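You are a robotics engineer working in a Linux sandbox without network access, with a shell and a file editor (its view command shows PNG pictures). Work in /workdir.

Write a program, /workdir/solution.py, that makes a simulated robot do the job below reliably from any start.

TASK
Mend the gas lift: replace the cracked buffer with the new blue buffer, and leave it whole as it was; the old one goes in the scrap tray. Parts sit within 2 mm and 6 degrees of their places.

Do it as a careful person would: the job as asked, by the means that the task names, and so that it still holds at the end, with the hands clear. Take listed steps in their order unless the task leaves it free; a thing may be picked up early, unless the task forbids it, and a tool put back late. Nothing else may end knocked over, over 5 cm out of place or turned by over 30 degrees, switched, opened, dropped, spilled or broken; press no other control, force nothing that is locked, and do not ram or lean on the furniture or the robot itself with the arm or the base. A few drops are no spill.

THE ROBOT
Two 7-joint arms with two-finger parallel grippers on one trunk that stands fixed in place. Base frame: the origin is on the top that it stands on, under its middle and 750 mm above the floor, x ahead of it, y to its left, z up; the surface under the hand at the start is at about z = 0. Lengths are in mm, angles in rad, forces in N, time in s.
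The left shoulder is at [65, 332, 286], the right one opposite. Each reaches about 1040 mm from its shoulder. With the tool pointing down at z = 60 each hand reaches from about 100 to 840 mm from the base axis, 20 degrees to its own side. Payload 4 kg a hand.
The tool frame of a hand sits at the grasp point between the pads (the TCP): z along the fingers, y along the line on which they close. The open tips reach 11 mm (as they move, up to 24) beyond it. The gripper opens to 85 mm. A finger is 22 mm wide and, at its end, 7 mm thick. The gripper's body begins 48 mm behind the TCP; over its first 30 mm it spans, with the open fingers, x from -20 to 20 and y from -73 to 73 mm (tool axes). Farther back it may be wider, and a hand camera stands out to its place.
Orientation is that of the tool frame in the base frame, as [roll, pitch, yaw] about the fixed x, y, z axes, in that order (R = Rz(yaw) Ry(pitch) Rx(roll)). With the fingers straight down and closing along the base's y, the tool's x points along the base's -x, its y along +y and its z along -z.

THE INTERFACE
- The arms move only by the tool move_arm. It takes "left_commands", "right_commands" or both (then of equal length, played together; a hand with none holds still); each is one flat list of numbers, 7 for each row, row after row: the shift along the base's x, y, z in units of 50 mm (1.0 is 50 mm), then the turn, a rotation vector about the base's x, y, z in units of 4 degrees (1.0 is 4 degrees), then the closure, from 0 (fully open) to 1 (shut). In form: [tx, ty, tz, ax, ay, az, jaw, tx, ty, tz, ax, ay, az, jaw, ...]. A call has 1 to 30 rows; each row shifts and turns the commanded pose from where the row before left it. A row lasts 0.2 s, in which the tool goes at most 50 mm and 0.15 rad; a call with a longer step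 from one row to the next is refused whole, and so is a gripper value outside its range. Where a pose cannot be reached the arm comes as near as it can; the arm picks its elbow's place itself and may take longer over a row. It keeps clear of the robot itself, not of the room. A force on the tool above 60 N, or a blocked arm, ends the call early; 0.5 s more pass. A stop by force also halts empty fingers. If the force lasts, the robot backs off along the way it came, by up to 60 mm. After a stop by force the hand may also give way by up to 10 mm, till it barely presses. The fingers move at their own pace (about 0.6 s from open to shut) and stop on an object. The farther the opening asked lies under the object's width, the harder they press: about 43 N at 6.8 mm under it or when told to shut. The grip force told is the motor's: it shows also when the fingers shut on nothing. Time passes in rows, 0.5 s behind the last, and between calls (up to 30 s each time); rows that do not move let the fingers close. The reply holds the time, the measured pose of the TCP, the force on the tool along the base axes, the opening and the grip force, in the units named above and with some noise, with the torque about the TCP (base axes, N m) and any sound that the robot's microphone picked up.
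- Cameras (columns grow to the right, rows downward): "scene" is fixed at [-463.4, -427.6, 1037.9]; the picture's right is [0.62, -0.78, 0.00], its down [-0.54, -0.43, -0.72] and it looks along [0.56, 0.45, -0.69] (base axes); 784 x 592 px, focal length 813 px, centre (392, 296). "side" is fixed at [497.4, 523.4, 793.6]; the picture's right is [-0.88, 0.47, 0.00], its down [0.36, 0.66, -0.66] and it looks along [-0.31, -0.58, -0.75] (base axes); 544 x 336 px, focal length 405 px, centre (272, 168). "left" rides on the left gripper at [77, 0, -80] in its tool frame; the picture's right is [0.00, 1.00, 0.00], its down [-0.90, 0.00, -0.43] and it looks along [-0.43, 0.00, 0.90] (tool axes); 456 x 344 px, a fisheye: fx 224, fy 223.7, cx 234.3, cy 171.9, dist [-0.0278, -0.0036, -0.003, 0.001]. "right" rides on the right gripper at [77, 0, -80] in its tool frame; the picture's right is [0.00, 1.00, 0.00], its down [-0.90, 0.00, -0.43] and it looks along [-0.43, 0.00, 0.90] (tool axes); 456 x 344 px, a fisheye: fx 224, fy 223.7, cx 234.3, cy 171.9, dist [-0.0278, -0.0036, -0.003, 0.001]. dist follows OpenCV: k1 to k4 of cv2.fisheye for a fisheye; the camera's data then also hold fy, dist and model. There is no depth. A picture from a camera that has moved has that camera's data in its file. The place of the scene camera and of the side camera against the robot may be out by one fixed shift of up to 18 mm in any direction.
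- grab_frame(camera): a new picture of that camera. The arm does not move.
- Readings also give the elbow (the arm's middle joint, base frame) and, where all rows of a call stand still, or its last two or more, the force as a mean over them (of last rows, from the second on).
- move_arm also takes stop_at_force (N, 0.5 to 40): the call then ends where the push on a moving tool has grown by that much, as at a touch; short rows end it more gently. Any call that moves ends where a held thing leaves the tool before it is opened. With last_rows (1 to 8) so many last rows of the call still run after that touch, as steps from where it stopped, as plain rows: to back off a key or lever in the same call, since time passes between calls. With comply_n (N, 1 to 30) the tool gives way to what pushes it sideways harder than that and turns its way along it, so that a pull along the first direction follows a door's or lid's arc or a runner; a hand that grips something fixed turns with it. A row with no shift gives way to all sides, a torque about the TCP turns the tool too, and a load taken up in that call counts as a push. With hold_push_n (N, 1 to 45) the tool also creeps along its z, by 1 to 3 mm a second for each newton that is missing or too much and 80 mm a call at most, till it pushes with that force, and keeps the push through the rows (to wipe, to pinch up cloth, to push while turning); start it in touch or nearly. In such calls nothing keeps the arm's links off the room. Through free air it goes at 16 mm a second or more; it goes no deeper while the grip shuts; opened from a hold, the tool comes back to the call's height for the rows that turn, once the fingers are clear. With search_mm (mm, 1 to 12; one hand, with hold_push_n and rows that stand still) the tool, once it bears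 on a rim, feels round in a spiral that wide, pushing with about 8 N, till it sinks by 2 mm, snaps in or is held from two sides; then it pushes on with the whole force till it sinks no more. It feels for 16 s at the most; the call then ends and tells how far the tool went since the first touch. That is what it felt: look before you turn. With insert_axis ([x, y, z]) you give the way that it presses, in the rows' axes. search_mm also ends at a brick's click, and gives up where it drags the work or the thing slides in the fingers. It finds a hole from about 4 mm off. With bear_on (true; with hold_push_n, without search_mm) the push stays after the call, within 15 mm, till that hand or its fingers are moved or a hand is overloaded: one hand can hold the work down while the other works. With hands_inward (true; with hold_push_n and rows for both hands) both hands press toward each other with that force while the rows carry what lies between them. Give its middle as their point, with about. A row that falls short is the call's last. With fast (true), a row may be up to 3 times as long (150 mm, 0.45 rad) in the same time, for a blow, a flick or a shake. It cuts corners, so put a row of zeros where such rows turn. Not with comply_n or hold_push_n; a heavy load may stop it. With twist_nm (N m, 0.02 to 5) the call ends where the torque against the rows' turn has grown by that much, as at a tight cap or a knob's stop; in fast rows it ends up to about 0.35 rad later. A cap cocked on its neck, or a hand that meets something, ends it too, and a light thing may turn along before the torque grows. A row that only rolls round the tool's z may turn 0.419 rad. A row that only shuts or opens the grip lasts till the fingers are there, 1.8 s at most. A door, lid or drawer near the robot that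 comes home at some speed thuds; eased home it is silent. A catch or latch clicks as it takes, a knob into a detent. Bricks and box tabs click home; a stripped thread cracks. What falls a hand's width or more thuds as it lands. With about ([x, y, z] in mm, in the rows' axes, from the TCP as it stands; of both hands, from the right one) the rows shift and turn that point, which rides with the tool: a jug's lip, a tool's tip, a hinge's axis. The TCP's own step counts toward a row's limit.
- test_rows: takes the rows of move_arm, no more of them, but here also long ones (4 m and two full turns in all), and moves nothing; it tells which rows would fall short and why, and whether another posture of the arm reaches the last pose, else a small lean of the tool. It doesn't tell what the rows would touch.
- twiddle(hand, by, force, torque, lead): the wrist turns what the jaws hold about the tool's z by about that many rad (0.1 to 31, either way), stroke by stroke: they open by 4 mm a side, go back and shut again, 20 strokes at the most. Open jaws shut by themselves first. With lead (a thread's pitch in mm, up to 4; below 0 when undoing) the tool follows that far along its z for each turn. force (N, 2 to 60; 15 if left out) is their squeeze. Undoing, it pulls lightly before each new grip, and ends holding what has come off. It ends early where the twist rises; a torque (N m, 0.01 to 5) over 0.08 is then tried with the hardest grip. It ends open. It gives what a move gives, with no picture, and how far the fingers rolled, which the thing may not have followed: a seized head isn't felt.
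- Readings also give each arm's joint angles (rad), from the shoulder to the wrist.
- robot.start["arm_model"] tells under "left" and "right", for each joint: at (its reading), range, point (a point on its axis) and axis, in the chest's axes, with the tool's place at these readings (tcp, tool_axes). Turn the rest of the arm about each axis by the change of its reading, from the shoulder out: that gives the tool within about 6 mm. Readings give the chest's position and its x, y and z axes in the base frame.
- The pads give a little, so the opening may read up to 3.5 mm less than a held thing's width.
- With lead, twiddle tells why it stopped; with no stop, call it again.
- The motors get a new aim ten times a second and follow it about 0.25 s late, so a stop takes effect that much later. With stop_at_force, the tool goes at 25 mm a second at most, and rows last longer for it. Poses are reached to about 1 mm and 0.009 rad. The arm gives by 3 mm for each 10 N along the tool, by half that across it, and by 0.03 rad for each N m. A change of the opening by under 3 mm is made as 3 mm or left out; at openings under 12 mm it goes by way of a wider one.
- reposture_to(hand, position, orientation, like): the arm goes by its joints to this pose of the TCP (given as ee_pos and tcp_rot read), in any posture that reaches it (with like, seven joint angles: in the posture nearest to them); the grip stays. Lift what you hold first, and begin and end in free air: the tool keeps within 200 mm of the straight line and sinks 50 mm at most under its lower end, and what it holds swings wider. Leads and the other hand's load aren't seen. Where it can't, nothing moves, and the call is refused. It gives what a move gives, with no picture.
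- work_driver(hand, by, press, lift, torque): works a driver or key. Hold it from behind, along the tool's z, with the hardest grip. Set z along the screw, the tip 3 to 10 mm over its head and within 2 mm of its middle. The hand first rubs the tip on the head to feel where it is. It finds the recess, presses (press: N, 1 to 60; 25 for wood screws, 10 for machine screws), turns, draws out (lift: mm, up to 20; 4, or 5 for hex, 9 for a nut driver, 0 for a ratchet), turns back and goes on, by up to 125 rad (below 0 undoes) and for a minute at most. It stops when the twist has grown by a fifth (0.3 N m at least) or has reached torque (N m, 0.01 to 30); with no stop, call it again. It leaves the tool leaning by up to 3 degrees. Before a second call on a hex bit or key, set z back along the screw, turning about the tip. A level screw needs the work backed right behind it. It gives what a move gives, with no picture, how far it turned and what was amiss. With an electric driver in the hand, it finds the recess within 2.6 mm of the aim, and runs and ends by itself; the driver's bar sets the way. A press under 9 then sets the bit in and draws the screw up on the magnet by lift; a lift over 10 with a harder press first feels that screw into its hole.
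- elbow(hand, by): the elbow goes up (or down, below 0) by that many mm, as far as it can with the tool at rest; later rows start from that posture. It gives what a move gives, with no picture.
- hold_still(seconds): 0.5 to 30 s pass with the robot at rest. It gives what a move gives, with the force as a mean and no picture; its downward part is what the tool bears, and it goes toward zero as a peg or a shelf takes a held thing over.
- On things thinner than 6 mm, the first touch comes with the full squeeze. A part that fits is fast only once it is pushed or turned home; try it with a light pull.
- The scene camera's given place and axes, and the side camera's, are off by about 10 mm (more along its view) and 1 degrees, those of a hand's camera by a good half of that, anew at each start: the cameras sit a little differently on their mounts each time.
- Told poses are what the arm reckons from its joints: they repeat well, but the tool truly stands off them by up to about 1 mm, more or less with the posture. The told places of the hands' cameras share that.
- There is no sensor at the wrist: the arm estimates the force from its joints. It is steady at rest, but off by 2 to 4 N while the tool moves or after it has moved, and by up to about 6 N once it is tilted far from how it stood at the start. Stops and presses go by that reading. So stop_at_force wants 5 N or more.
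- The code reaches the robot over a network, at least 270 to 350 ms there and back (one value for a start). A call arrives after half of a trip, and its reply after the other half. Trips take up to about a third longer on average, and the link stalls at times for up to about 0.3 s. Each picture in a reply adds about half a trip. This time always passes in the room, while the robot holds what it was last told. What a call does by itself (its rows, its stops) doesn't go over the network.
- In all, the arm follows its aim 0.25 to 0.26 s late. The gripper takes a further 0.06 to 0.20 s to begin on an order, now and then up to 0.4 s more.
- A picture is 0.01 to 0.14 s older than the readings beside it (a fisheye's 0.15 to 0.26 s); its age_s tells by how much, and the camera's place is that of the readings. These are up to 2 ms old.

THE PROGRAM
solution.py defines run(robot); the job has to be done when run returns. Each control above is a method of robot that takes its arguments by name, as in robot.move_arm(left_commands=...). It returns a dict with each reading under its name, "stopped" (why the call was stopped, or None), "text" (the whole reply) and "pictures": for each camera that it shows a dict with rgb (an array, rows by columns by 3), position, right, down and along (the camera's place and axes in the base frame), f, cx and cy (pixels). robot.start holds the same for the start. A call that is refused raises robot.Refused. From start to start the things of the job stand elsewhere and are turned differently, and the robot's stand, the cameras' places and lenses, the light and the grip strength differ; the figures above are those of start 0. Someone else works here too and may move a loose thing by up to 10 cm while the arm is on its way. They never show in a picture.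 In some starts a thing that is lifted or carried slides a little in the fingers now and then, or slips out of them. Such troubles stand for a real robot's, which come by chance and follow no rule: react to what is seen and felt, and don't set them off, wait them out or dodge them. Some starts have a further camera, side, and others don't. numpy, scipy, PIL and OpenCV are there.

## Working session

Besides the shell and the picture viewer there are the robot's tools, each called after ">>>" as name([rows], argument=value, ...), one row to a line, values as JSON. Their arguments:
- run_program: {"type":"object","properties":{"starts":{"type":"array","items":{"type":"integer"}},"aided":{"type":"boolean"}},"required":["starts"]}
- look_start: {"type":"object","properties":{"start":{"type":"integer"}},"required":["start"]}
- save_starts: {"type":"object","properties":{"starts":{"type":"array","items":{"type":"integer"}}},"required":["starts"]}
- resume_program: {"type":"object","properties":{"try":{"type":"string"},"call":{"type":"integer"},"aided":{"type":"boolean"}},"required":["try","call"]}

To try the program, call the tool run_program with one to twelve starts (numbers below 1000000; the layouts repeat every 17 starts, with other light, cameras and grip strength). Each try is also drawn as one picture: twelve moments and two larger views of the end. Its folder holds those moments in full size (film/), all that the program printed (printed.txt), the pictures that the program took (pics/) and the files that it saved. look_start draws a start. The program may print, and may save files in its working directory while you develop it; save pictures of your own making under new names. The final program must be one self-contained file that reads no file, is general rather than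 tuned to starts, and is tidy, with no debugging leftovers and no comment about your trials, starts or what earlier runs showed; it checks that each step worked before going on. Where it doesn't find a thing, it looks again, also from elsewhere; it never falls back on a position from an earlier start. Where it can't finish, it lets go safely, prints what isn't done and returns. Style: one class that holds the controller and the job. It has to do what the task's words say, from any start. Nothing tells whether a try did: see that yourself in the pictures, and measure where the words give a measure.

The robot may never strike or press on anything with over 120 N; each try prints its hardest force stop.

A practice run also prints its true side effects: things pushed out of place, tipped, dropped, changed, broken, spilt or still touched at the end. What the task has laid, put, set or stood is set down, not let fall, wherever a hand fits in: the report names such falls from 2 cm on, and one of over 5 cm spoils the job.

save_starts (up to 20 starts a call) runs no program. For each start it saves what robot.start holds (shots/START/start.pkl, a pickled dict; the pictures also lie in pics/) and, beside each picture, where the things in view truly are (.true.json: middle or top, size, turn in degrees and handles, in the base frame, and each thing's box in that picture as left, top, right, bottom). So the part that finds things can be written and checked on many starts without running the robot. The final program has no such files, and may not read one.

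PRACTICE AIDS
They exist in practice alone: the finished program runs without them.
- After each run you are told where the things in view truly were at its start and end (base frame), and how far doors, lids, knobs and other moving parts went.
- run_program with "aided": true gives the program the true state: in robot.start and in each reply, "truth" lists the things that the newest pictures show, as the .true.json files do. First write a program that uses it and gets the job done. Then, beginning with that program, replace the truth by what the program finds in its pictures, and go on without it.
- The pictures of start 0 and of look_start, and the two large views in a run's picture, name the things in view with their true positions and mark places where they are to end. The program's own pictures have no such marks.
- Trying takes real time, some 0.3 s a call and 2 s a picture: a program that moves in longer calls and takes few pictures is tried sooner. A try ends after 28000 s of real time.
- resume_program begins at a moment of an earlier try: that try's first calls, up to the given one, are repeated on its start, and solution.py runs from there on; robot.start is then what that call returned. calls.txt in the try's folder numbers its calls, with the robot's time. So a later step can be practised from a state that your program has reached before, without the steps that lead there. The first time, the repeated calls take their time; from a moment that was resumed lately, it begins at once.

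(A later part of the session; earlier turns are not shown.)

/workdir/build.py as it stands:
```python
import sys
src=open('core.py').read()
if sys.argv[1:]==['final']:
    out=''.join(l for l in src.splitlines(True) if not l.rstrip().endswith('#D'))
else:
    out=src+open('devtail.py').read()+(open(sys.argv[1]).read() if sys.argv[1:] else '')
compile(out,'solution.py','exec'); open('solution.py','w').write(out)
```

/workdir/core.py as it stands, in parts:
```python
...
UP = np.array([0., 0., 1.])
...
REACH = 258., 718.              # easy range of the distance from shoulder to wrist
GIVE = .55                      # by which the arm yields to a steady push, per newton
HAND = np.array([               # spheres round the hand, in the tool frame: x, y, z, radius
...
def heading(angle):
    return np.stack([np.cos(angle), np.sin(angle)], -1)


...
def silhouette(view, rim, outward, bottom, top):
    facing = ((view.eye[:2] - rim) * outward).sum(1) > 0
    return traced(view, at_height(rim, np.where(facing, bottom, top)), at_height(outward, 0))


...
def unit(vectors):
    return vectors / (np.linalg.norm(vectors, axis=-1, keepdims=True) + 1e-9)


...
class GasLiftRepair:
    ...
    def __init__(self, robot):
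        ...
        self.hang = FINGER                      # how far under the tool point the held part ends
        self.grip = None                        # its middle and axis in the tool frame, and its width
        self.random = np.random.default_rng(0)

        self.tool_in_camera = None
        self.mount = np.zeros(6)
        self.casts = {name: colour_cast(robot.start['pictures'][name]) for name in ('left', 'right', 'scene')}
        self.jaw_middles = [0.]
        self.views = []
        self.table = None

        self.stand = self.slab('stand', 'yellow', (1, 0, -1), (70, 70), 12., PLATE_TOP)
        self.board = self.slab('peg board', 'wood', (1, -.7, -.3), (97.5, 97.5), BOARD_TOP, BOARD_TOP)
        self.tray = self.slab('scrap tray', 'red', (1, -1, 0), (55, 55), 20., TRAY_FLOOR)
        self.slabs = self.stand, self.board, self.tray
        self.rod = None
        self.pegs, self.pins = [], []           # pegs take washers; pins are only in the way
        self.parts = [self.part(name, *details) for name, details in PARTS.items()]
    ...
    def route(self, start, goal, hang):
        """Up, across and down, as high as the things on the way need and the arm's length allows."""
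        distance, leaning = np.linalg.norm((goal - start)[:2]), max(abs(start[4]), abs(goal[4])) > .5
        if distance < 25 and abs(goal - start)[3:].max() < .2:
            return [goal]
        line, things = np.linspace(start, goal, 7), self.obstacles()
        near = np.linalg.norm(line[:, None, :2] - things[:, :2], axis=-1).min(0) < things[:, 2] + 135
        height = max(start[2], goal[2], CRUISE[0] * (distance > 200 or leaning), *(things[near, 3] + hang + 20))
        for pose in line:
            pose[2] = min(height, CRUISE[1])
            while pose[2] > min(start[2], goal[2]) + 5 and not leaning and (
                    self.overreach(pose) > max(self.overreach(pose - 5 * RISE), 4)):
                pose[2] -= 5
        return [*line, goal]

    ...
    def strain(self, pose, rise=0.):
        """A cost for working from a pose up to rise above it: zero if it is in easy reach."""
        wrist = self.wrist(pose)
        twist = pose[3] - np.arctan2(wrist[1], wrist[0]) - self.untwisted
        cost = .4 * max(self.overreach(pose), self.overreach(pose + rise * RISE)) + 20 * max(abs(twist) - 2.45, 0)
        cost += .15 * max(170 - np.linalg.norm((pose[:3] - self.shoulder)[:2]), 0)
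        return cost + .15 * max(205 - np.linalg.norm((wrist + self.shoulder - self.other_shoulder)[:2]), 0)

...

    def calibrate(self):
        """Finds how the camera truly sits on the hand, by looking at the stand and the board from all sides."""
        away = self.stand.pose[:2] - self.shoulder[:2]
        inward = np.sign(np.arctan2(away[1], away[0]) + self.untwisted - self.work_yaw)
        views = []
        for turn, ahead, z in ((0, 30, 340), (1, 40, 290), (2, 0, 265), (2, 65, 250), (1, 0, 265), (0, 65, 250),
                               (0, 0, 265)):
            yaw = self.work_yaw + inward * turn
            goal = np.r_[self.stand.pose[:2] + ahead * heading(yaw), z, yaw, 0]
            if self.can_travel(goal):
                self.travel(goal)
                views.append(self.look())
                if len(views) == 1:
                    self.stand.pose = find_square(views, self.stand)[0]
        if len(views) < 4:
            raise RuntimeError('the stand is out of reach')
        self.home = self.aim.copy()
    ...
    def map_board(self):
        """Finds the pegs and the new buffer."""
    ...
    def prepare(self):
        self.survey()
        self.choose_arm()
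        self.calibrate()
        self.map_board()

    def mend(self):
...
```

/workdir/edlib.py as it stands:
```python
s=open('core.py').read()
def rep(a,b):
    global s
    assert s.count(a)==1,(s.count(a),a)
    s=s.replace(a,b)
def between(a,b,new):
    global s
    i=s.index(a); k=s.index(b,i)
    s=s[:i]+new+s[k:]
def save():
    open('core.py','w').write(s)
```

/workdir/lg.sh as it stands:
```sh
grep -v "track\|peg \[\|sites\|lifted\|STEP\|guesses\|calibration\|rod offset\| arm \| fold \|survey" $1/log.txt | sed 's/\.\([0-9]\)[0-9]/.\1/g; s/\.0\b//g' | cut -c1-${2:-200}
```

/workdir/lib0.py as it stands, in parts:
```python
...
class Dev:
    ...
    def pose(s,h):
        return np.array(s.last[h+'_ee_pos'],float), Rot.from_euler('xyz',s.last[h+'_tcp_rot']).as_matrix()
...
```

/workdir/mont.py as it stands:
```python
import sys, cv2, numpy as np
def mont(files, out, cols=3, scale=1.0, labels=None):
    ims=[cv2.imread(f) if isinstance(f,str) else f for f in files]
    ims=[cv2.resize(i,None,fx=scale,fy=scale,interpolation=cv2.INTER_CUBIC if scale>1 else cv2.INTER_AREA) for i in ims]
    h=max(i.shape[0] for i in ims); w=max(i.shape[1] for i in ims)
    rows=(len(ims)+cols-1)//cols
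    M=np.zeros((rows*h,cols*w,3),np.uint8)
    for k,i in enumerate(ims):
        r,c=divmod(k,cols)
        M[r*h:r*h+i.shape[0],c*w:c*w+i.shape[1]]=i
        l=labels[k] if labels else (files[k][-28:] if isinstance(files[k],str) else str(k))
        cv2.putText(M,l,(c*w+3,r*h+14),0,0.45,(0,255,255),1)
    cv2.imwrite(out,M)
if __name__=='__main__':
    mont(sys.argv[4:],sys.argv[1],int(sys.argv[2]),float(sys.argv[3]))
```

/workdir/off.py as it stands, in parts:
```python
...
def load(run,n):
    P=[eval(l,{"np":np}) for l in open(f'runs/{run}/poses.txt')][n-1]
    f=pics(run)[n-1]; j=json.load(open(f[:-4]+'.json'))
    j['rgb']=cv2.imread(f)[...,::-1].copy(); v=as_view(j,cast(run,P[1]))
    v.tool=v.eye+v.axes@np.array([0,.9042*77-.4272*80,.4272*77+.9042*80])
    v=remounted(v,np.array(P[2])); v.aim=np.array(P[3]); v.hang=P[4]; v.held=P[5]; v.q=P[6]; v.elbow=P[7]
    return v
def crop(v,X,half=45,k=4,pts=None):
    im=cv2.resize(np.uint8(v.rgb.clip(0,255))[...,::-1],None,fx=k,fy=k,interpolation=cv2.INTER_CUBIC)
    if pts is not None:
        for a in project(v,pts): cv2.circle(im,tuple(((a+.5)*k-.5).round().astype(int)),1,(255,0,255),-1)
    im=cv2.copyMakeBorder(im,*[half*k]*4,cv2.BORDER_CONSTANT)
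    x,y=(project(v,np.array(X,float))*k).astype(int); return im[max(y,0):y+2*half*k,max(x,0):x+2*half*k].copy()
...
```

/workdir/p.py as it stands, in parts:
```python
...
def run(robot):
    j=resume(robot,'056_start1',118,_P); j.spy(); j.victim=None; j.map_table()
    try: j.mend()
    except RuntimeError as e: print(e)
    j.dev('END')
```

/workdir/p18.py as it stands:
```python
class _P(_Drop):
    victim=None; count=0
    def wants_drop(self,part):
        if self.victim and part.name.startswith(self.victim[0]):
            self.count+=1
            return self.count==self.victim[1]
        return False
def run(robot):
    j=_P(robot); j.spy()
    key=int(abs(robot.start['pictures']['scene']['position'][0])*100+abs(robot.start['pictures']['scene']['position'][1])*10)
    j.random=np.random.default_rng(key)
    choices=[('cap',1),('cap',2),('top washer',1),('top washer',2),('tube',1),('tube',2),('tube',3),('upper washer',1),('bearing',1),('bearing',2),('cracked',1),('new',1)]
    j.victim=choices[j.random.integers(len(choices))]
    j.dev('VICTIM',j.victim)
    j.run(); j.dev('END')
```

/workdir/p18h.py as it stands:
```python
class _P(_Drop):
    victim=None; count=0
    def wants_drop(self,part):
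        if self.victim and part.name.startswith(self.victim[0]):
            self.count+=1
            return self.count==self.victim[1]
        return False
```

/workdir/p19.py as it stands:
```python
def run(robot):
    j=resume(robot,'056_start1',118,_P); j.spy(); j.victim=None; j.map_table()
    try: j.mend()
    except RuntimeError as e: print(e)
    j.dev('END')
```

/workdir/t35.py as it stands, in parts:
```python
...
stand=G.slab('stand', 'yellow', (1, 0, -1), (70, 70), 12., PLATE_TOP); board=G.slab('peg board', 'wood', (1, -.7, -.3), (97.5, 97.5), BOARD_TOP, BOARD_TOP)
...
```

```bash
cd /workdir && cat > e5.py <<'EOF'
from edlib import *
rep("facing = ((view.eye[:2] - rim) * outward).sum(1) > 0\n", "facing = ((view.eye[:2] - rim) * outward).sum(1) > .01\n")
rep("""        \"\"\"Up, across and down, as high as the things on the way need and the arm's length allows.\"\"\"""", """        \"\"\"Up, across (round the shoulder) and down, as high as things on the way need and the arm allows.\"\"\"""")
rep("""        near = np.linalg.norm(line[:, None, :2]""", """        away = line[:, :2] - self.shoulder[:2]
        radii = np.linalg.norm(away, axis=1, keepdims=True)
        line[1:-1, :2] += (unit(away) * np.maximum(min(radii.max(), ELBOW_ROOM) - radii, 0))[1:-1]
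        near = np.linalg.norm(line[:, None, :2]""")
rep("""GIVE = .55 """, """ELBOW_ROOM = 170.               # kept between the hand and its own shoulder, seen from above
GIVE = .55 """)
rep("max(170 - np.linalg.norm((pose[:3] - self.shoulder)[:2]), 0)", "max(ELBOW_ROOM - np.linalg.norm((pose[:3] - self.shoulder)[:2]), 0)")
import edlib
edlib.s=edlib.s.replace('ELBOW_ROOM = 170.               #','BERTH = 170.                    #').replace('ELBOW_ROOM','BERTH')
rep("""    def calibrate(self):
        \"\"\"Finds how the camera truly sits on the hand, by looking at the stand and the board from all sides.\"\"\"
""", """    def calibrate(self, shift):
        \"\"\"Finds how the camera truly sits on the hand, by looking at the stand and the board from all sides.\"\"\"
""")
rep("""        views = []
        for turn, ahead, z in""", """        self.mount, views = np.zeros(6), []
        for turn, ahead, z in""")
rep("self.stand.pose[:2] + ahead * heading(yaw), z, yaw, 0]", "self.stand.pose[:2] + (ahead + shift) * heading(yaw), z, yaw, 0]")
rep("""        self.calibrate()
        self.map_board()
""", """        for shift in (0, 15, -15):
            try:
                self.calibrate(shift)
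                self.map_board()
                return
            except RuntimeError as mishap:
                print(f'Looking again because {mishap}.')
        raise RuntimeError('the things of the job could not be made out')
""")
save()
EOF
python3 e5.py && python3 t35.py | head -9; grep -n STEP runs/059_start53/log.txt | sed -n 6,9p
```

```text
[302.  56.   0.] [ 246.   -152.      0.09]
12 0 1729.5 [ 1.47 -0.25  1.29  0.16  0.19  0.28  0.56  0.09 -0.4   0.6   0.69 -0.57  1.14 -0.85  0.4  -0.18] maxjac 19.81397341097202
7 2 297.5 [ 1.44 -0.46  1.49 -0.09  0.26  0.24  0.57  0.07 -0.4   0.63  0.75 -0.59  0.93 -1.03  0.39  0.46] maxjac 20.945044679585365
5 2 144.5 [ 1.43 -0.46  1.5  -0.09  0.26  0.22  0.57  0.07 -0.4   0.63  0.75 -0.59  0.92 -1.02  0.37  0.46] maxjac 20.9592382810194
4 2 75.8 [ 1.43 -0.46  1.5  -0.08  0.27  0.21  0.57  0.07 -0.39  0.64  0.75 -0.59  0.93 -1.02  0.36  0.5 ] maxjac 20.936777758029464
5 2 40.7 [ 1.43 -0.46  1.49 -0.08  0.27  0.2   0.57  0.07 -0.39  0.64  0.75 -0.59  0.93 -1.01  0.36  0.56] maxjac 20.64566862450927
4 2 38.6 [ 1.43 -0.46  1.49 -0.08  0.27  0.2   0.57  0.07 -0.39  0.64  0.75 -0.59  0.93 -1.01  0.36  0.56] maxjac 20.63345127298621
(array([   8.6 ,   -2.75,    8.97,   -0.  ,    0.  ,    0.  ,  307.73,   56.7 ,   -0.04,  252.37, -144.53,    0.03,  100.28,   94.46,    0.36,    0.56]), np.float64(0.9149659863945578))
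[256.8  69.6 419.9]
68:200 c104 p20 STEP tube
90:302 c174 p37 STEP tube
121:302 c203 p38 STEP tube
125:324 c210 p39 STEP tube
```

```bash
cd /workdir && sed -i "s/'056_start1',118/'059_start53',174/" p19.py && cat pdrop.py p18h.py p19.py > p.py; python3 build.py p.py
```

```text
(no output)
```

>>> resume_program(try="059_start53", call=174, aided=true)

```text
start 53: the program ran to its end; ended at 820 s after 250 calls; force stops 0; side effects: none; picture: runs/060_start53/film.png
truly, at the start (base frame, mm): gas lift stand middle [225.0, 288.0, 105.0], turned -137.0 degrees; blue buffer middle [69.0, 78.0, 18.0], turned -121.0 degrees; outer tube middle [225.0, 288.0, 130.0], turned -137.0 degrees; thrust washer middle [225.0, 288.0, 197.0], turned -137.0 degrees; retaining cap middle [225.0, 288.0, 206.0], turned -137.0 degrees; scrap top [378.0, 390.0, 4.0], turned -108.0 degrees; gas lift leaflet middle [443.0, 19.0, 133.0], turned -144.0 degrees; scrap tray middle [378.0, 390.0, 15.0], turned -108.0 degrees
truly, at the end (base frame, mm): gas lift stand middle [225.0, 288.0, 105.0], turned -137.0 degrees; blue buffer middle [226.0, 288.0, 171.0], turned -111.0 degrees; outer tube middle [225.0, 289.0, 130.0], turned 159.0 degrees; thrust washer middle [226.0, 288.0, 197.0], turned -138.0 degrees; retaining cap middle [225.0, 288.0, 206.0], turned -139.0 degrees; cracked buffer middle [378.0, 389.0, 13.0], turned -139.0 degrees; scrap top [378.0, 390.0, 4.0], turned -108.0 degrees; scrap tray middle [378.0, 390.0, 15.0], turned -108.0 degrees; peg board middle [145.0, 81.0, 13.0], turned -135.0 degrees; gas lift leaflet middle [443.0, 19.0, 133.0], turned -144.0 degrees
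Trying again because a place is out of reach.
Trying again because there is no way to carry the tube.
Trying again because there is no way to carry the tube.
Trying again because there is no way to carry the tube.
```

```bash
cd /workdir && grep -v "track\|sites\|lifted" runs/060_start53/log.txt | sed 's/\.\([0-9]\)[0-9]/.\1/g; s/\.0\b//g; s/left hand would fall short://; s/; another posture.*//' | cut -c1-190 | awk '!/REFUSED/ || (++n%6==1)' | head -50
```

```text
302 c174 p0 STEP tube
302 c175 p0 plan tube 21.5 [58.6 212.7 31.2 -2.7 0.9] [251.7 511 72.5 -2.8 -0.6]
322 c182 p1 grip tube 48.4 25.4 [2.8, -0.7, 1.1] [0.3 0 0.3] [0, np.float64(-0.0072637545595874)]
326 c185 p1 REFUSED [251.7 511 110.5 -2.8 -0.6] 8  row 3 (row 3: the arm would meet the robot's body; short by 70 mm and 0.12 rad
326 c185 p1 MISHAP a place is out of reach 48.4 [59.3 212.9 69.2 -2.7 0.9]
326 c186 p2 STEP tube
332 c189 p3 STEP tube
332 c191 p3 MISHAP there is no way to carry the tube 48.4 [59.3 212.9 260 -2.7 0.9]
332 c192 p4 STEP tube
332 c193 p5 STEP tube
332 c197 p5 REFUSED [249.5 500.8 31.2 -1.1 0.9] 10  row 3, 4, 5, 6, 7, 8, 9, 10 (row 3: the arm would meet the robot's body; short by 35 mm and 0.12 rad
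332 c197 p5 MISHAP there is no way to carry the tube 48.4 [59.3 212.9 260 -2.7 0.9]
332 c198 p6 STEP tube
332 c199 p7 STEP tube
332 c201 p7 MISHAP there is no way to carry the tube 48.4 [59.3 212.9 260 -2.7 0.9]
332 c202 p8 STEP tube
332 c203 p9 STEP tube
332 c207 p9 REFUSED [252.6 503 31.2 -0.7 0.9] 10  row 3, 4, 5, 6, 7, 8, 9, 10 (row 3: the arm would meet the robot's body; short by 40 mm and 0.15 rad
332 c209 p9 plan tube 19.8 None [392.6 563 31.2 -0.7 0.9]
361 c215 p10 touch [5.3]
363 c216 p10 touch [5.2]
368 c218 p10 STEP tube
375 c222 p11 sight tube 0 [-0.7 -12.3] 0.1 0
375 c222 p11 not seen
384 c230 p13 shape tube [0.2 0.7 0.7] [385.7 570.2 25] [-0.7 0.6 0]
404 c239 p15 openness 1.1 0.1
404 c239 p15 EXAM tube [385.8 569.1] -> [385.7 570.2 25] [0.7 -0.6 -0] TRUE [([385, 570, 24], 90)]
404 c239 p15 STEP tube
404 c240 p15 plan tube 6.5 [392.4 564.1 31.2 -0.7 0.9] [251.2 506 72.5 -3.6 -0.6]
430 c248 p16 grip tube 48.4 25.7 [1, -1.1, 0.2] [-0.2 0.3 0.3] [0, np.float64(-0.0072637545595874)]
455 c257 p17 touch [2]
456 c258 p17 touch [2]
461 c260 p17 STEP tube
469 c264 p18 sight tube 0 [-1.1 -0.7] 0.5 1
469 c264 p18 EXAM tube [245.8 509.1] -> [244.7 508.3 63.5] [0 0 1] TRUE [([245, 509, 66], 0)]
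469 c264 p18 STEP upper washer
477 c268 p19 sight upper washer 23 [3.2 1.2] 0.4 1
477 c268 p19 EXAM upper washer [143.8 -20.2] -> [147.1 -19 24] [0 0 1] TRUE [([147, -19, 24], 0), ([142, 85, 19], 0)]
477 c268 p19 STEP bearing on the lower washer
477 c269 p19 plan bearing on the lower washer 0 [225.6 289.4 199.5 -2.2 0] [229.5 80.1 37.5 -2.2 0]
484 c272 p20 sight bearing on the lower washer seat [-0.2 -1.3] 0.3 0.8
493 c275 p20 grip bearing on the lower washer 25.6 25.4 [1.8, -2.1, 2] [-0.6 0.4 -0.2] [0, np.float64(-0.0072637545595874)]
497 c278 p21 foot 1
504 c282 p22 in hand bearing on the lower washer 0.9 -0.9 0.3 25.6
511 c284 p22 touch [-7.2 -0.2]
511 c284 p22 down 0 -0.2 -7.2 [0.8, -0.7, 1.3]
515 c287 p23 sight bearing on the lower washer 18 [0.5 0.2] 0.3 0.7
515 c287 p23 STEP cracked buffer
515 c288 p23 plan cracked buffer 0 [225.1 287.7 190 -2.2 0] [382 400 32 -2.2 0]
521 c291 p24 sight cracked buffer seat [0.9 -0.2] 0.3 0.8
```

View /workdir/runs/060_start53/film.png

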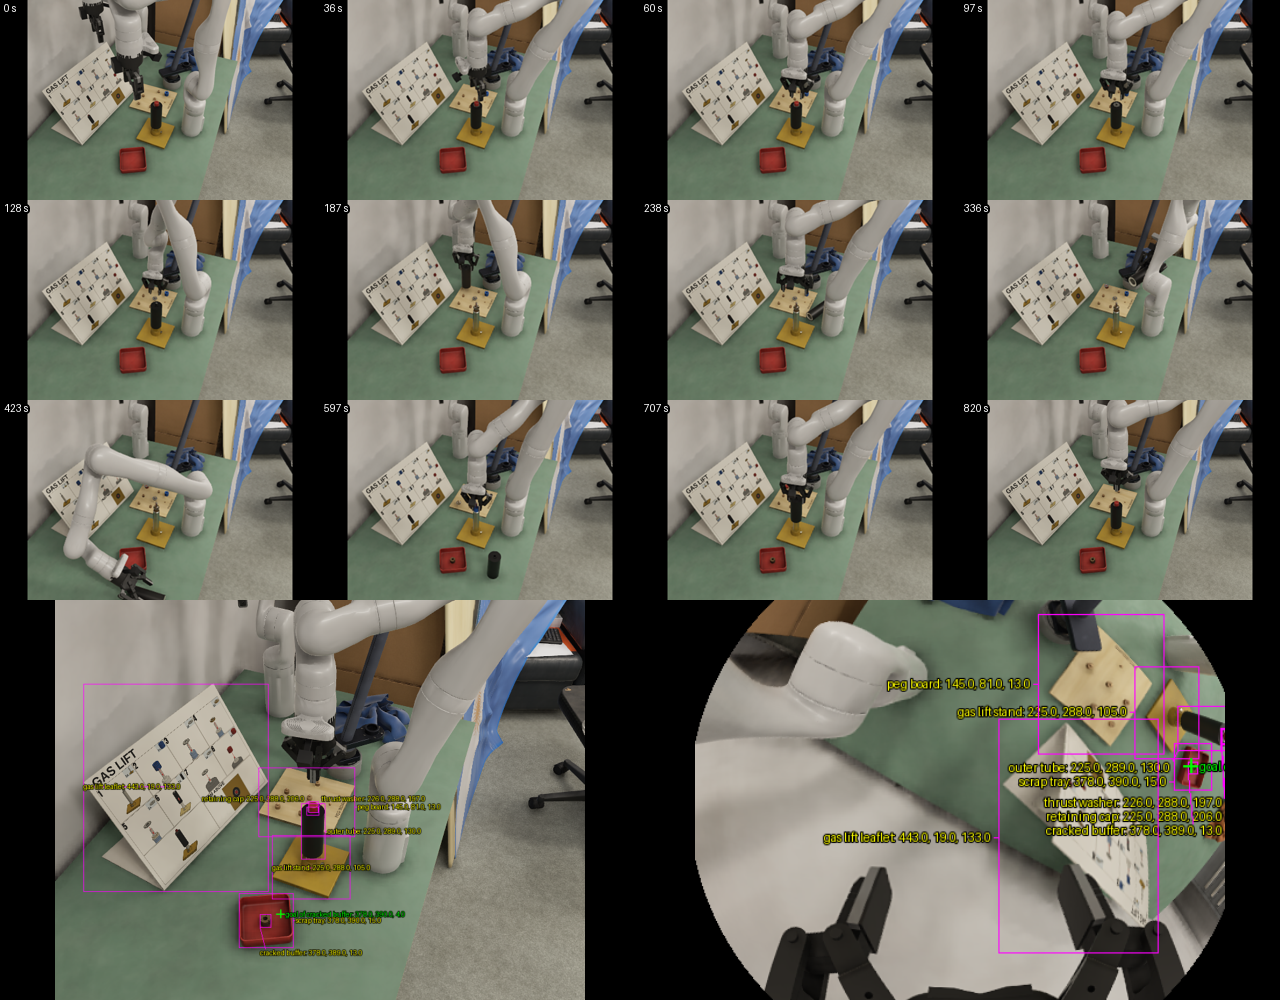

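```bash
cd /workdir && cp core.py core_v10.py; cat pdrop.py p18.py > p.py; python3 build.py p.py
```

```text
(no output)
```

>>> run_program(starts=[55,56,57,58,59,60,61,62,63,64,66,68], aided=true)

```text
start 55: the program ran to its end; ended at 1157 s after 877 calls; force stops 0; side effects: none; picture: runs/061_start55/film.png
truly, at the start (base frame, mm): gas lift stand middle [389.0, -167.0, 105.0], turned -33.0 degrees; blue buffer middle [472.0, -416.0, 18.0], turned -71.0 degrees; outer tube middle [389.0, -167.0, 130.0], turned -33.0 degrees; thrust washer middle [389.0, -167.0, 197.0], turned -33.0 degrees; retaining cap middle [389.0, -167.0, 206.0], turned -33.0 degrees; scrap top [203.0, -123.0, 4.0], turned -38.0 degrees; gas lift leaflet middle [525.0, 16.0, 133.0], turned -43.0 degrees
truly, at the end (base frame, mm): gas lift stand middle [389.0, -167.0, 105.0], turned -33.0 degrees; blue buffer middle [469.0, -416.0, 18.0], turned -72.0 degrees; thrust washer middle [520.0, -386.0, 18.0], turned -25.0 degrees; ball bearing middle [384.0, -348.0, 12.0], turned -49.0 degrees; thrust washer middle [566.0, -337.0, 24.0], turned -58.0 degrees; outer tube middle [190.0, 54.0, 66.0], turned -5.0 degrees; thrust washer middle [438.0, -311.0, 19.0], turned -34.0 degrees; retaining cap middle [566.0, -339.0, 16.0], turned -34.0 degrees; cracked buffer middle [390.0, -167.0, 171.0], turned -33.0 degrees; scrap top [203.0, -123.0, 4.0], turned -38.0 degrees; gas lift leaflet middle [525.0, 16.0, 133.0], turned -43.0 degrees; scrap tray middle [203.0, -123.0, 15.0], turned -38.0 degrees; peg board middle [482.0, -351.0, 13.0], turned -46.0 degrees
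Trying again because the lower washer was not found.
Trying again because the bearing slipped out of the fingers.
Trying again because the lower washer was not found.
Trying again because the lower washer was not found.
Trying again because the lower washer was not found.
Trying again because the lower washer was not found.
Trying again because the tube slipped out of the fingers.
Trying again because the lower washer was not found.
Trying again because there is no way to carry the tube.
Trying again because there is no way to carry the tube.
Trying again because there is no way to carry the tube.
Trying again because there is no way to carry the tube.
Trying again because there is no way to carry the tube.
Stopped because all tries with the tube have failed. Not done: put the cracked buffer in the scrap tray, fit the new buffer, fit the lower washer, fit the bearing, fit the upper washer, fit the tube, fit the top washer, fit the cap.

start 56: the program ran to its end; ended at 737 s after 384 calls; force stops 0; side effects: none; picture: runs/061_start56/film.png
truly, at the start (base frame, mm): gas lift stand middle [179.0, 119.0, 105.0], turned -111.0 degrees; blue buffer middle [231.0, -175.0, 18.0], turned 152.0 degrees; outer tube middle [179.0, 119.0, 130.0], turned -111.0 degrees; thrust washer middle [179.0, 119.0, 197.0], turned -111.0 degrees; retaining cap middle [179.0, 119.0, 206.0], turned -111.0 degrees; scrap top [276.0, 282.0, 4.0], turned -90.0 degrees; gas lift leaflet middle [563.0, 48.0, 133.0], turned -96.0 degrees; peg board middle [295.0, -90.0, 13.0], turned -90.0 degrees
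truly, at the end (base frame, mm): gas lift stand middle [179.0, 119.0, 105.0], turned -111.0 degrees; blue buffer middle [179.0, 119.0, 171.0], turned -19.0 degrees; outer tube middle [178.0, 119.0, 130.0], turned -112.0 degrees; thrust washer middle [178.0, 119.0, 197.0], turned -113.0 degrees; retaining cap middle [179.0, 119.0, 206.0], turned -114.0 degrees; cracked buffer middle [270.0, 284.0, 13.0], turned -112.0 degrees; scrap top [277.0, 283.0, 4.0], turned -90.0 degrees; scrap tray middle [277.0, 283.0, 15.0], turned -90.0 degrees; peg board middle [294.0, -90.0, 13.0], turned -90.0 degrees; gas lift leaflet middle [563.0, 48.0, 133.0], turned -96.0 degrees
Trying again because the new buffer slipped out of the fingers.
Trying again because the bearing on the lower washer slipped out of the fingers.
Trying again because the upper washer did not go down to its place.
The gas lift is mended.

start 57: the program ran to its end; ended at 658 s after 335 calls; force stops 0; side effects: none; picture: runs/061_start57/film.png
truly, at the start (base frame, mm): gas lift stand middle [320.0, 109.0, 105.0], turned -78.0 degrees; blue buffer middle [258.0, -165.0, 18.0], turned 129.0 degrees; outer tube middle [320.0, 109.0, 130.0], turned -78.0 degrees; thrust washer middle [320.0, 109.0, 197.0], turned -78.0 degrees; retaining cap middle [320.0, 109.0, 206.0], turned -78.0 degrees; scrap top [227.0, 292.0, 4.0], turned -75.0 degrees; gas lift leaflet middle [575.0, 65.0, 133.0], turned -86.0 degrees; peg board middle [315.0, -89.0, 13.0], turned -92.0 degrees
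truly, at the end (base frame, mm): gas lift stand middle [320.0, 109.0, 105.0], turned -79.0 degrees; blue buffer middle [321.0, 109.0, 171.0], turned 128.0 degrees; outer tube middle [320.0, 109.0, 130.0], turned -98.0 degrees; thrust washer middle [320.0, 109.0, 197.0], turned -84.0 degrees; retaining cap middle [320.0, 109.0, 206.0], turned -79.0 degrees; cracked buffer middle [230.0, 293.0, 13.0], turned -79.0 degrees; scrap top [227.0, 293.0, 4.0], turned -75.0 degrees; gas lift leaflet middle [575.0, 65.0, 133.0], turned -86.0 degrees; peg board middle [315.0, -89.0, 13.0], turned -92.0 degrees; scrap tray middle [227.0, 293.0, 15.0], turned -75.0 degrees
Trying again because the tube slipped out of the fingers.
The gas lift is mended.

start 58: the program ran to its end; ended at 850 s after 462 calls; force stops 0; side effects: none; picture: runs/061_start58/film.png
truly, at the start (base frame, mm): gas lift stand middle [294.0, -257.0, 105.0], turned -61.0 degrees; blue buffer middle [441.0, -388.0, 18.0], turned -149.0 degrees; outer tube middle [294.0, -257.0, 130.0], turned -61.0 degrees; thrust washer middle [294.0, -257.0, 197.0], turned -61.0 degrees; retaining cap middle [294.0, -257.0, 206.0], turned -61.0 degrees; scrap top [208.0, -98.0, 4.0], turned -66.0 degrees; gas lift leaflet middle [552.0, -42.0, 133.0], turned -54.0 degrees; peg board middle [475.0, -364.0, 13.0], turned -44.0 degrees; scrap tray middle [208.0, -98.0, 15.0], turned -66.0 degrees
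truly, at the end (base frame, mm): gas lift stand middle [294.0, -257.0, 105.0], turned -61.0 degrees; blue buffer middle [294.0, -257.0, 171.0], turned -148.0 degrees; outer tube middle [293.0, -257.0, 130.0], turned -43.0 degrees; thrust washer middle [294.0, -257.0, 197.0], turned -61.0 degrees; retaining cap middle [294.0, -257.0, 206.0], turned -60.0 degrees; cracked buffer middle [211.0, -105.0, 13.0], turned -37.0 degrees; scrap top [208.0, -98.0, 4.0], turned -66.0 degrees; scrap tray middle [208.0, -98.0, 15.0], turned -66.0 degrees; peg board middle [473.0, -361.0, 13.0], turned -44.0 degrees; gas lift leaflet middle [552.0, -42.0, 133.0], turned -54.0 degrees
Trying again because the bearing on the lower washer slipped out of the fingers.
Trying again because the lower washer was not found.
Trying again because the lower washer slipped out of the fingers.
The gas lift is mended.

start 59: the program ran to its end; ended at 1542 s after 1091 calls; force stops 0; side effects: none; picture: runs/061_start59/film.png
truly, at the start (base frame, mm): gas lift stand middle [348.0, 111.0, 105.0], turned -110.0 degrees; blue buffer middle [284.0, -134.0, 18.0], turned -118.0 degrees; outer tube middle [348.0, 111.0, 130.0], turned -110.0 degrees; thrust washer middle [348.0, 111.0, 197.0], turned -110.0 degrees; retaining cap middle [348.0, 111.0, 206.0], turned -110.0 degrees; scrap top [208.0, 286.0, 4.0], turned -95.0 degrees; gas lift leaflet middle [609.0, 190.0, 133.0], turned -91.0 degrees; peg board middle [299.0, -91.0, 13.0], turned -90.0 degrees
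truly, at the end (base frame, mm): gas lift stand middle [348.0, 111.0, 105.0], turned -110.0 degrees; blue buffer middle [349.0, 111.0, 171.0], turned -70.0 degrees; thrust washer middle [355.0, 18.0, 1.0], turned -150.0 degrees; ball bearing middle [358.0, 21.0, 5.0], turned -148.0 degrees; thrust washer middle [228.0, -141.0, 24.0], turned -110.0 degrees; outer tube middle [504.0, -129.0, 66.0], turned -15.0 degrees; thrust washer middle [294.0, -30.0, 19.0], turned -111.0 degrees; retaining cap middle [230.0, -140.0, 16.0], turned -110.0 degrees; cracked buffer middle [210.0, 289.0, 13.0], turned -110.0 degrees; scrap top [208.0, 287.0, 4.0], turned -95.0 degrees; peg board middle [299.0, -91.0, 13.0], turned -90.0 degrees; stool cover middle [221.0, -482.0, 22.0], its own corners [[114.0, -448.0, 1.0], [209.0, -559.0, 7.0], [236.0, -508.0, 60.0], [313.0, -348.0, 1.0]], 25% lying open
Trying again because the bearing on the lower washer slipped out of the fingers.
Trying again because the lower washer was not found.
Trying again because something is in the way of the bearing.
Trying again because the lower washer was not found.
Trying again because something is in the way of the bearing.
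Trying again because the lower washer was not found.
Trying again because something is in the way of the bearing.
Trying again because the lower washer was not found.
Trying again because something is in the way of the bearing.
Trying again because the lower washer was not found.
Trying again because something is in the way of the bearing.
Trying again because the lower washer was not found.
Trying again because something is in the way of the bearing.
Trying again because the lower washer was not found.
Trying again because something is in the way of the bearing.
Trying again because the lower washer was not found.
Trying again because there is no way to carry the tube.
Trying again because there is no way to carry the tube.
Trying again because there is no way to carry the tube.
Trying again because there is no way to carry the tube.
Stopped because all tries with the tube have failed. Not done: fit the lower washer, fit the bearing, fit the upper washer, fit the tube, fit the top washer, fit the cap.

start 60: the program ran to its end; ended at 598 s after 293 calls; force stops 0; side effects: none; picture: runs/061_start60/film.png
truly, at the start (base frame, mm): gas lift stand middle [291.0, -85.0, 105.0], turned -109.0 degrees; blue buffer middle [275.0, -348.0, 18.0], turned 137.0 degrees; outer tube middle [291.0, -85.0, 130.0], turned -109.0 degrees; thrust washer middle [291.0, -85.0, 197.0], turned -109.0 degrees; retaining cap middle [291.0, -85.0, 206.0], turned -109.0 degrees; scrap top [271.0, 88.0, 4.0], turned -90.0 degrees; peg board middle [310.0, -293.0, 13.0], turned -91.0 degrees; gas lift leaflet middle [582.0, -21.0, 133.0], turned -88.0 degrees
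truly, at the end (base frame, mm): gas lift stand middle [291.0, -85.0, 105.0], turned -109.0 degrees; blue buffer middle [290.0, -85.0, 171.0], turned 138.0 degrees; outer tube middle [290.0, -85.0, 130.0], turned -107.0 degrees; thrust washer middle [290.0, -85.0, 197.0], turned 74.0 degrees; retaining cap middle [291.0, -85.0, 206.0], turned -106.0 degrees; cracked buffer middle [265.0, 83.0, 13.0], turned -109.0 degrees; scrap top [271.0, 88.0, 4.0], turned -90.0 degrees; scrap tray middle [271.0, 88.0, 15.0], turned -90.0 degrees; gas lift leaflet middle [582.0, -21.0, 133.0], turned -88.0 degrees; peg board middle [311.0, -294.0, 13.0], turned -90.0 degrees
Trying again because the top washer slipped out of the fingers.
The gas lift is mended.

start 61: the program ran to its end; ended at 617 s after 305 calls; force stops 0; side effects: none; picture: runs/061_start61/film.png
truly, at the start (base frame, mm): gas lift stand middle [227.0, -86.0, 105.0], turned -67.0 degrees; blue buffer middle [249.0, -347.0, 18.0], turned 36.0 degrees; outer tube middle [227.0, -86.0, 130.0], turned -67.0 degrees; thrust washer middle [227.0, -86.0, 197.0], turned -67.0 degrees; retaining cap middle [227.0, -86.0, 206.0], turned -67.0 degrees; scrap top [246.0, 90.0, 4.0], turned -79.0 degrees; gas lift leaflet middle [568.0, -21.0, 133.0], turned -102.0 degrees
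truly, at the end (base frame, mm): gas lift stand middle [227.0, -86.0, 105.0], turned -67.0 degrees; outer tube middle [227.0, -86.0, 130.0], turned 176.0 degrees; thrust washer middle [227.0, -86.0, 197.0], turned -68.0 degrees; retaining cap middle [227.0, -86.0, 206.0], turned -71.0 degrees; cracked buffer middle [242.0, 87.0, 13.0], turned -68.0 degrees; scrap top [246.0, 90.0, 4.0], turned -79.0 degrees; scrap tray middle [246.0, 90.0, 15.0], turned -79.0 degrees; peg board middle [295.0, -290.0, 13.0], turned -90.0 degrees; gas lift leaflet middle [568.0, -21.0, 133.0], turned -102.0 degrees
Trying again because the tube slipped out of the fingers.
The gas lift is mended.

start 62: the program ran to its end; ended at 617 s after 325 calls; force stops 0; side effects: none; picture: runs/061_start62/film.png
truly, at the start (base frame, mm): gas lift stand middle [344.0, -87.0, 105.0], turned -81.0 degrees; blue buffer middle [290.0, -326.0, 18.0], turned -167.0 degrees; outer tube middle [344.0, -87.0, 130.0], turned -81.0 degrees; thrust washer middle [344.0, -87.0, 197.0], turned -81.0 degrees; retaining cap middle [344.0, -87.0, 206.0], turned -81.0 degrees; scrap top [237.0, 92.0, 4.0], turned -92.0 degrees; gas lift leaflet middle [592.0, 26.0, 133.0], turned -91.0 degrees; scrap tray middle [237.0, 92.0, 15.0], turned -92.0 degrees
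truly, at the end (base frame, mm): gas lift stand middle [344.0, -87.0, 105.0], turned -81.0 degrees; blue buffer middle [344.0, -87.0, 171.0], turned 35.0 degrees; outer tube middle [343.0, -87.0, 130.0], turned -76.0 degrees; thrust washer middle [343.0, -86.0, 197.0], turned -79.0 degrees; retaining cap middle [344.0, -87.0, 206.0], turned -77.0 degrees; cracked buffer middle [229.0, 91.0, 13.0], turned -80.0 degrees; scrap top [238.0, 92.0, 4.0], turned -92.0 degrees; gas lift leaflet middle [592.0, 26.0, 133.0], turned -91.0 degrees; scrap tray middle [238.0, 92.0, 15.0], turned -92.0 degrees; peg board middle [295.0, -290.0, 13.0], turned -90.0 degrees
Trying again because the new buffer slipped out of the fingers.
The gas lift is mended.

start 63: the program ran to its end; ended at 1672 s after 1118 calls; force stops 0; side effects: none; picture: runs/061_start63/film.png
truly, at the start (base frame, mm): gas lift stand middle [297.0, -301.0, 105.0], turned -40.0 degrees; blue buffer middle [493.0, -527.0, 18.0], turned 5.0 degrees; outer tube middle [297.0, -301.0, 130.0], turned -40.0 degrees; thrust washer middle [297.0, -301.0, 197.0], turned -40.0 degrees; retaining cap middle [297.0, -301.0, 206.0], turned -40.0 degrees; scrap top [160.0, -211.0, 4.0], turned -47.0 degrees; gas lift leaflet middle [649.0, -149.0, 133.0], turned -43.0 degrees
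truly, at the end (base frame, mm): gas lift stand middle [297.0, -301.0, 105.0], turned -40.0 degrees; blue buffer middle [538.0, -406.0, 18.0], turned 65.0 degrees; thrust washer middle [297.0, -300.0, 181.0], turned -41.0 degrees; ball bearing middle [297.0, -301.0, 185.0], turned -40.0 degrees; thrust washer middle [353.0, -452.0, 22.0], turned 106.0 degrees; outer tube middle [297.0, -99.0, 66.0], turned 117.0 degrees; thrust washer middle [456.0, -442.0, 19.0], turned -40.0 degrees; retaining cap middle [367.0, -462.0, 16.0], turned 4.0 degrees; cracked buffer middle [297.0, -301.0, 171.0], turned -40.0 degrees; scrap top [160.0, -211.0, 4.0], turned -47.0 degrees; scrap tray middle [160.0, -211.0, 15.0], turned -47.0 degrees; peg board middle [460.0, -439.0, 13.0], turned -33.0 degrees; gas lift leaflet middle [649.0, -149.0, 133.0], turned -43.0 degrees
Trying again because the upper washer was not found.
Trying again because the upper washer was not found.
Trying again because a place to look at is out of reach.
Trying again because the upper washer was not found.
Trying again because the tube slipped out of the fingers.
Trying again because the upper washer was not found.
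Trying again because a place to look at is out of reach.
Trying again because the upper washer was not found.
Trying again because the upper washer was not found.
Trying again because a place to look at is out of reach.
Trying again because the upper washer was not found.
Trying again because the upper washer was not found.
Trying again because the upper washer was not found.
Trying again because the upper washer was not found.
Trying again because a place is out of reach.
Stopped because all tries with the tube have failed. Not done: put the cracked buffer in the scrap tray, fit the new buffer, fit the bearing on the lower washer, fit the upper washer, fit the tube, fit the top washer, fit the cap.

start 64: the program ran to its end; ended at 855 s after 592 calls; force stops 0; side effects: none; picture: runs/061_start64/film.png
truly, at the start (base frame, mm): gas lift stand middle [303.0, 297.0, 105.0], turned -121.0 degrees; blue buffer middle [114.0, 84.0, 18.0], turned -51.0 degrees; outer tube middle [303.0, 297.0, 130.0], turned -121.0 degrees; thrust washer middle [303.0, 297.0, 197.0], turned -121.0 degrees; retaining cap middle [303.0, 297.0, 206.0], turned -121.0 degrees; scrap top [457.0, 367.0, 4.0], turned -133.0 degrees; gas lift leaflet middle [575.0, 85.0, 133.0], turned -126.0 degrees; peg board middle [186.0, 104.0, 13.0], turned -123.0 degrees
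truly, at the end (base frame, mm): gas lift stand middle [303.0, 297.0, 105.0], turned -121.0 degrees; blue buffer middle [114.0, 84.0, 18.0], turned -51.0 degrees; outer tube middle [303.0, 297.0, 130.0], turned -120.0 degrees; thrust washer middle [187.0, 110.0, 21.0], turned -111.0 degrees; retaining cap middle [207.0, 5.0, 16.0], turned -121.0 degrees; scrap top [457.0, 367.0, 4.0], turned -133.0 degrees; scrap tray middle [457.0, 367.0, 15.0], turned -133.0 degrees; peg board middle [186.0, 104.0, 13.0], turned -123.0 degrees; gas lift leaflet middle [575.0, 85.0, 133.0], turned -126.0 degrees
Trying again because the top washer was not found.
Trying again because the top washer was not found.
Trying again because the top washer was not found.
Trying again because the top washer was not found.
Trying again because the top washer was not found.
Trying again because the top washer was not found.
Trying again because the top washer was not found.
Trying again because a place to look at is out of reach.
Trying again because the top washer was not found.
Trying again because the top washer was not found.
Stopped because all tries with the top washer have failed. Not done: put the cracked buffer in the scrap tray, fit the new buffer, fit the top washer, fit the cap.

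start 66: the program ran to its end; ended at 892 s after 446 calls; force stops 0; side effects: none; picture: runs/061_start66/film.png
truly, at the start (base frame, mm): gas lift stand middle [342.0, 82.0, 105.0], turned -89.0 degrees; blue buffer middle [308.0, -148.0, 18.0], turned 26.0 degrees; outer tube middle [342.0, 82.0, 130.0], turned -89.0 degrees; thrust washer middle [342.0, 82.0, 197.0], turned -89.0 degrees; retaining cap middle [342.0, 82.0, 206.0], turned -89.0 degrees; scrap top [221.0, 242.0, 4.0], turned -75.0 degrees; gas lift leaflet middle [537.0, 138.0, 133.0], turned -93.0 degrees; peg board middle [295.0, -140.0, 13.0], turned -90.0 degrees
truly, at the end (base frame, mm): gas lift stand middle [342.0, 82.0, 105.0], turned -89.0 degrees; blue buffer middle [343.0, 82.0, 171.0], turned 37.0 degrees; outer tube middle [342.0, 82.0, 130.0], turned -95.0 degrees; thrust washer middle [342.0, 82.0, 197.0], turned -91.0 degrees; retaining cap middle [342.0, 82.0, 206.0], turned 122.0 degrees; cracked buffer middle [219.0, 240.0, 13.0], turned -90.0 degrees; scrap top [221.0, 242.0, 4.0], turned -75.0 degrees; gas lift leaflet middle [528.0, 134.0, 133.0], turned -96.0 degrees; scrap tray middle [221.0, 242.0, 15.0], turned -75.0 degrees; peg board middle [295.0, -140.0, 13.0], turned -90.0 degrees; orange work t-shirt middle [183.0, 642.0, 44.0], its own corners (two of the hem, then the upper outer ends) [[191.0, 548.0, 3.0], [165.0, 652.0, 2.0], [311.0, 561.0, 12.0], [123.0, 573.0, 1.0]], the middle of its top edge [215.0, 752.0, 5.0], 12% lying open
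Trying again because the cap slipped out of the fingers.
Trying again because the bearing on the lower washer slipped out of the fingers.
The gas lift is mended.

start 68: the program ran to its end; ended at 609 s after 313 calls; force stops 0; side effects: none; picture: runs/061_start68/film.png
truly, at the start (base frame, mm): gas lift stand middle [309.0, 58.0, 105.0], turned -92.0 degrees; blue buffer middle [189.0, -187.0, 18.0], turned 158.0 degrees; outer tube middle [309.0, 58.0, 130.0], turned -92.0 degrees; thrust washer middle [309.0, 58.0, 197.0], turned -92.0 degrees; retaining cap middle [309.0, 58.0, 206.0], turned -92.0 degrees; scrap top [188.0, 229.0, 4.0], turned -104.0 degrees; gas lift leaflet middle [530.0, -26.0, 133.0], turned -100.0 degrees; scrap tray middle [188.0, 229.0, 15.0], turned -104.0 degrees
truly, at the end (base frame, mm): gas lift stand middle [309.0, 58.0, 105.0], turned -92.0 degrees; blue buffer middle [308.0, 58.0, 171.0], turned -118.0 degrees; outer tube middle [308.0, 58.0, 130.0], turned -92.0 degrees; thrust washer middle [308.0, 58.0, 197.0], turned -92.0 degrees; retaining cap middle [309.0, 58.0, 206.0], turned -80.0 degrees; cracked buffer middle [190.0, 229.0, 13.0], turned -92.0 degrees; scrap top [188.0, 230.0, 4.0], turned -104.0 degrees; gas lift leaflet middle [530.0, -26.0, 133.0], turned -100.0 degrees; scrap tray middle [188.0, 230.0, 15.0], turned -104.0 degrees; peg board middle [253.0, -142.0, 13.0], turned -89.0 degrees; orange work t-shirt middle [132.0, 642.0, 44.0], its own corners (two of the hem, then the upper outer ends) [[140.0, 548.0, 3.0], [114.0, 652.0, 2.0], [261.0, 561.0, 12.0], [73.0, 573.0, 1.0]], the middle of its top edge [164.0, 752.0, 5.0], 12% lying open
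Trying again because the cap slipped out of the fingers.
The gas lift is mended.
```

```bash
cd /workdir; for s in 64 55; do echo == $s; sh lg.sh runs/061_start$s 170 | head -$((s==64?22:62)) | tail -$((s==64?14:22)); done
```

```text
== 64
88 c52 p11 sight cap 9 [-0.2 -1.3] 0.6 1
88 c53 p11 plan top washer 0 [302.3 296.8 216.5 -2.4 0] [180.5 104.9 38.5 -2.4 0]
95 c56 p12 sight top washer seat [0 0] 0.6 1
103 c59 p12 grip top washer 25.1 22.5 [-0.7, 2.4, 0.1] [0.6 0.2 0.3] [0, np.float64(0.1576922946596617)]
113 c64 p13 in hand top washer 3.8 0 0.3 24.8
118 c66 p13 touch [-2.7 4.3]
119 c67 p13 touch [-2.7 4.3]
119 c67 p13 down 0 4.3 -2.7 [-0.7, -0.3, 2.2]
124 c70 p14 sight top washer 18 [3.4 2.6] 0.4 0
124 c70 p14 not seen
128 c74 p15 sight top washer 18 [2.8 1.5] 0.2 0
128 c74 p15 not seen
128 c74 p15 EXAM top washer [181.8 106] -> None TRUE [([187, 110, 21], 61)]
142 c82 p17 sight top washer 18 [2 1.9] 0.2 0
== 55
245 c124 p24 down 1 0.1 -6.9 [1.4, -2.7, 1.4]
250 c127 p25 sight bearing on the lower washer 18 [-1.5 1.8] 0.1 0.4
250 c127 p25 not seen
254 c131 p26 sight bearing on the lower washer 18 [2.8 3.6] 0.1 0.5
254 c131 p26 not seen
254 c131 p26 EXAM bearing on the lower washer [520.4 -392.9] -> None TRUE [([519, -386, 18], 42), ([566, -337, 24], 0), ([438, -311, 19], 0)]
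268 c139 p28 sight bearing 9 [-2.4 -1.5] 0.4 0.9
268 c139 p28 EXAM bearing [527.1 -364.3] -> [524.7 -365.8 12] [0 0 1] TRUE [([525, -365, 12], 0)]
272 c143 p29 sight lower washer 18 [3.4 3.8] 0.1 0.5
272 c143 p29 not seen
272 c143 p29 EXAM lower washer [520.5 -393.2] -> None TRUE [([519, -386, 18], 42), ([566, -337, 24], 0), ([438, -311, 19], 0)]
291 c155 p32 sight lower washer 0 [4.2 2.5] 0 1
291 c155 p32 not seen
291 c155 p32 EXAM lower washer [311.4 -126.6] -> None TRUE [([519, -386, 18], 42), ([438, -311, 19], 0)]
326 c183 p39 MISHAP the lower washer was not found 85.1 [546.8 -194.6 280 -1.9 0]
332 c191 p41 plan tube 0 [311.2 -446.1 127 -2.9 0] [309.9 -287.2 127 -1.9 0]
342 c195 p42 sight tube 0 [-0.3 0.7] 0.5 0.1
350 c198 p42 grip tube 48.4 25.6 [2, -0.2, 2.1] [-0.1 -0.4 0.2] [0, np.float64(0.2803762676826584)]
362 c203 p43 in hand tube 1 0.3 0.4 48.4
367 c205 p43 touch [0.5]
374 c211 p44 sight tube 0 [-0.5 2.2] 0.5 0.8
374 c211 p44 EXAM tube [309.9 -287.2] -> [309.3 -285 63.5] [0 0 1] TRUE [([309, -284, 66], 0)]
```

```bash
cd /workdir && sh lg.sh runs/061_start55 170 | head -41 | tail -9; cat > t36.py <<'EOF'
from off import *
ims=[]
for run,ps,X in (('061_start64',(12,13,14,15),None),('061_start55',(23,24,25,26),None)):
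    for p in ps:
        v=load(run,p); P=v.tool-(v.hang if v.held else 52)*UP
        if not v.held and p in (14,15): P=np.array([183,107,20.])
        if not v.held and p in (25,26): P=np.array([520,-390,20.])
        ims.append(crop(v,P,36,4))
cv2.imwrite('v/a.png',np.vstack([np.hstack(ims[:4]),np.hstack(ims[4:])]))
EOF
python3 t36.py
```

```text
212 c111 p22 sight bearing on the lower washer seat [-0.2 -0.5] 0.2 0.8
220 c114 p22 grip bearing on the lower washer 25.2 24.2 [-0.7, -1.9, 1.3] [0.1 -0.7 0.3] [0, np.float64(0.2803762676826584)]
224 c117 p23 foot 1
233 c121 p24 in hand bearing on the lower washer 0.7 0 0.4 25.2
238 c123 p24 touch [0.3 7.3]
238 c123 p24 down 0 7.3 0.3 [-0.8, -1.1, 1.5]
245 c124 p24 TEXT the right tool went since the first touch: [-4.4, 3.2, -6.8]
245 c124 p24 TEXT stopped in row 2 (right hand): it sank and bears again, or is held from two sides; the commanded pose is now the measured one
245 c124 p24 down 1 0.1 -6.9 [1.4, -2.7, 1.4]
```

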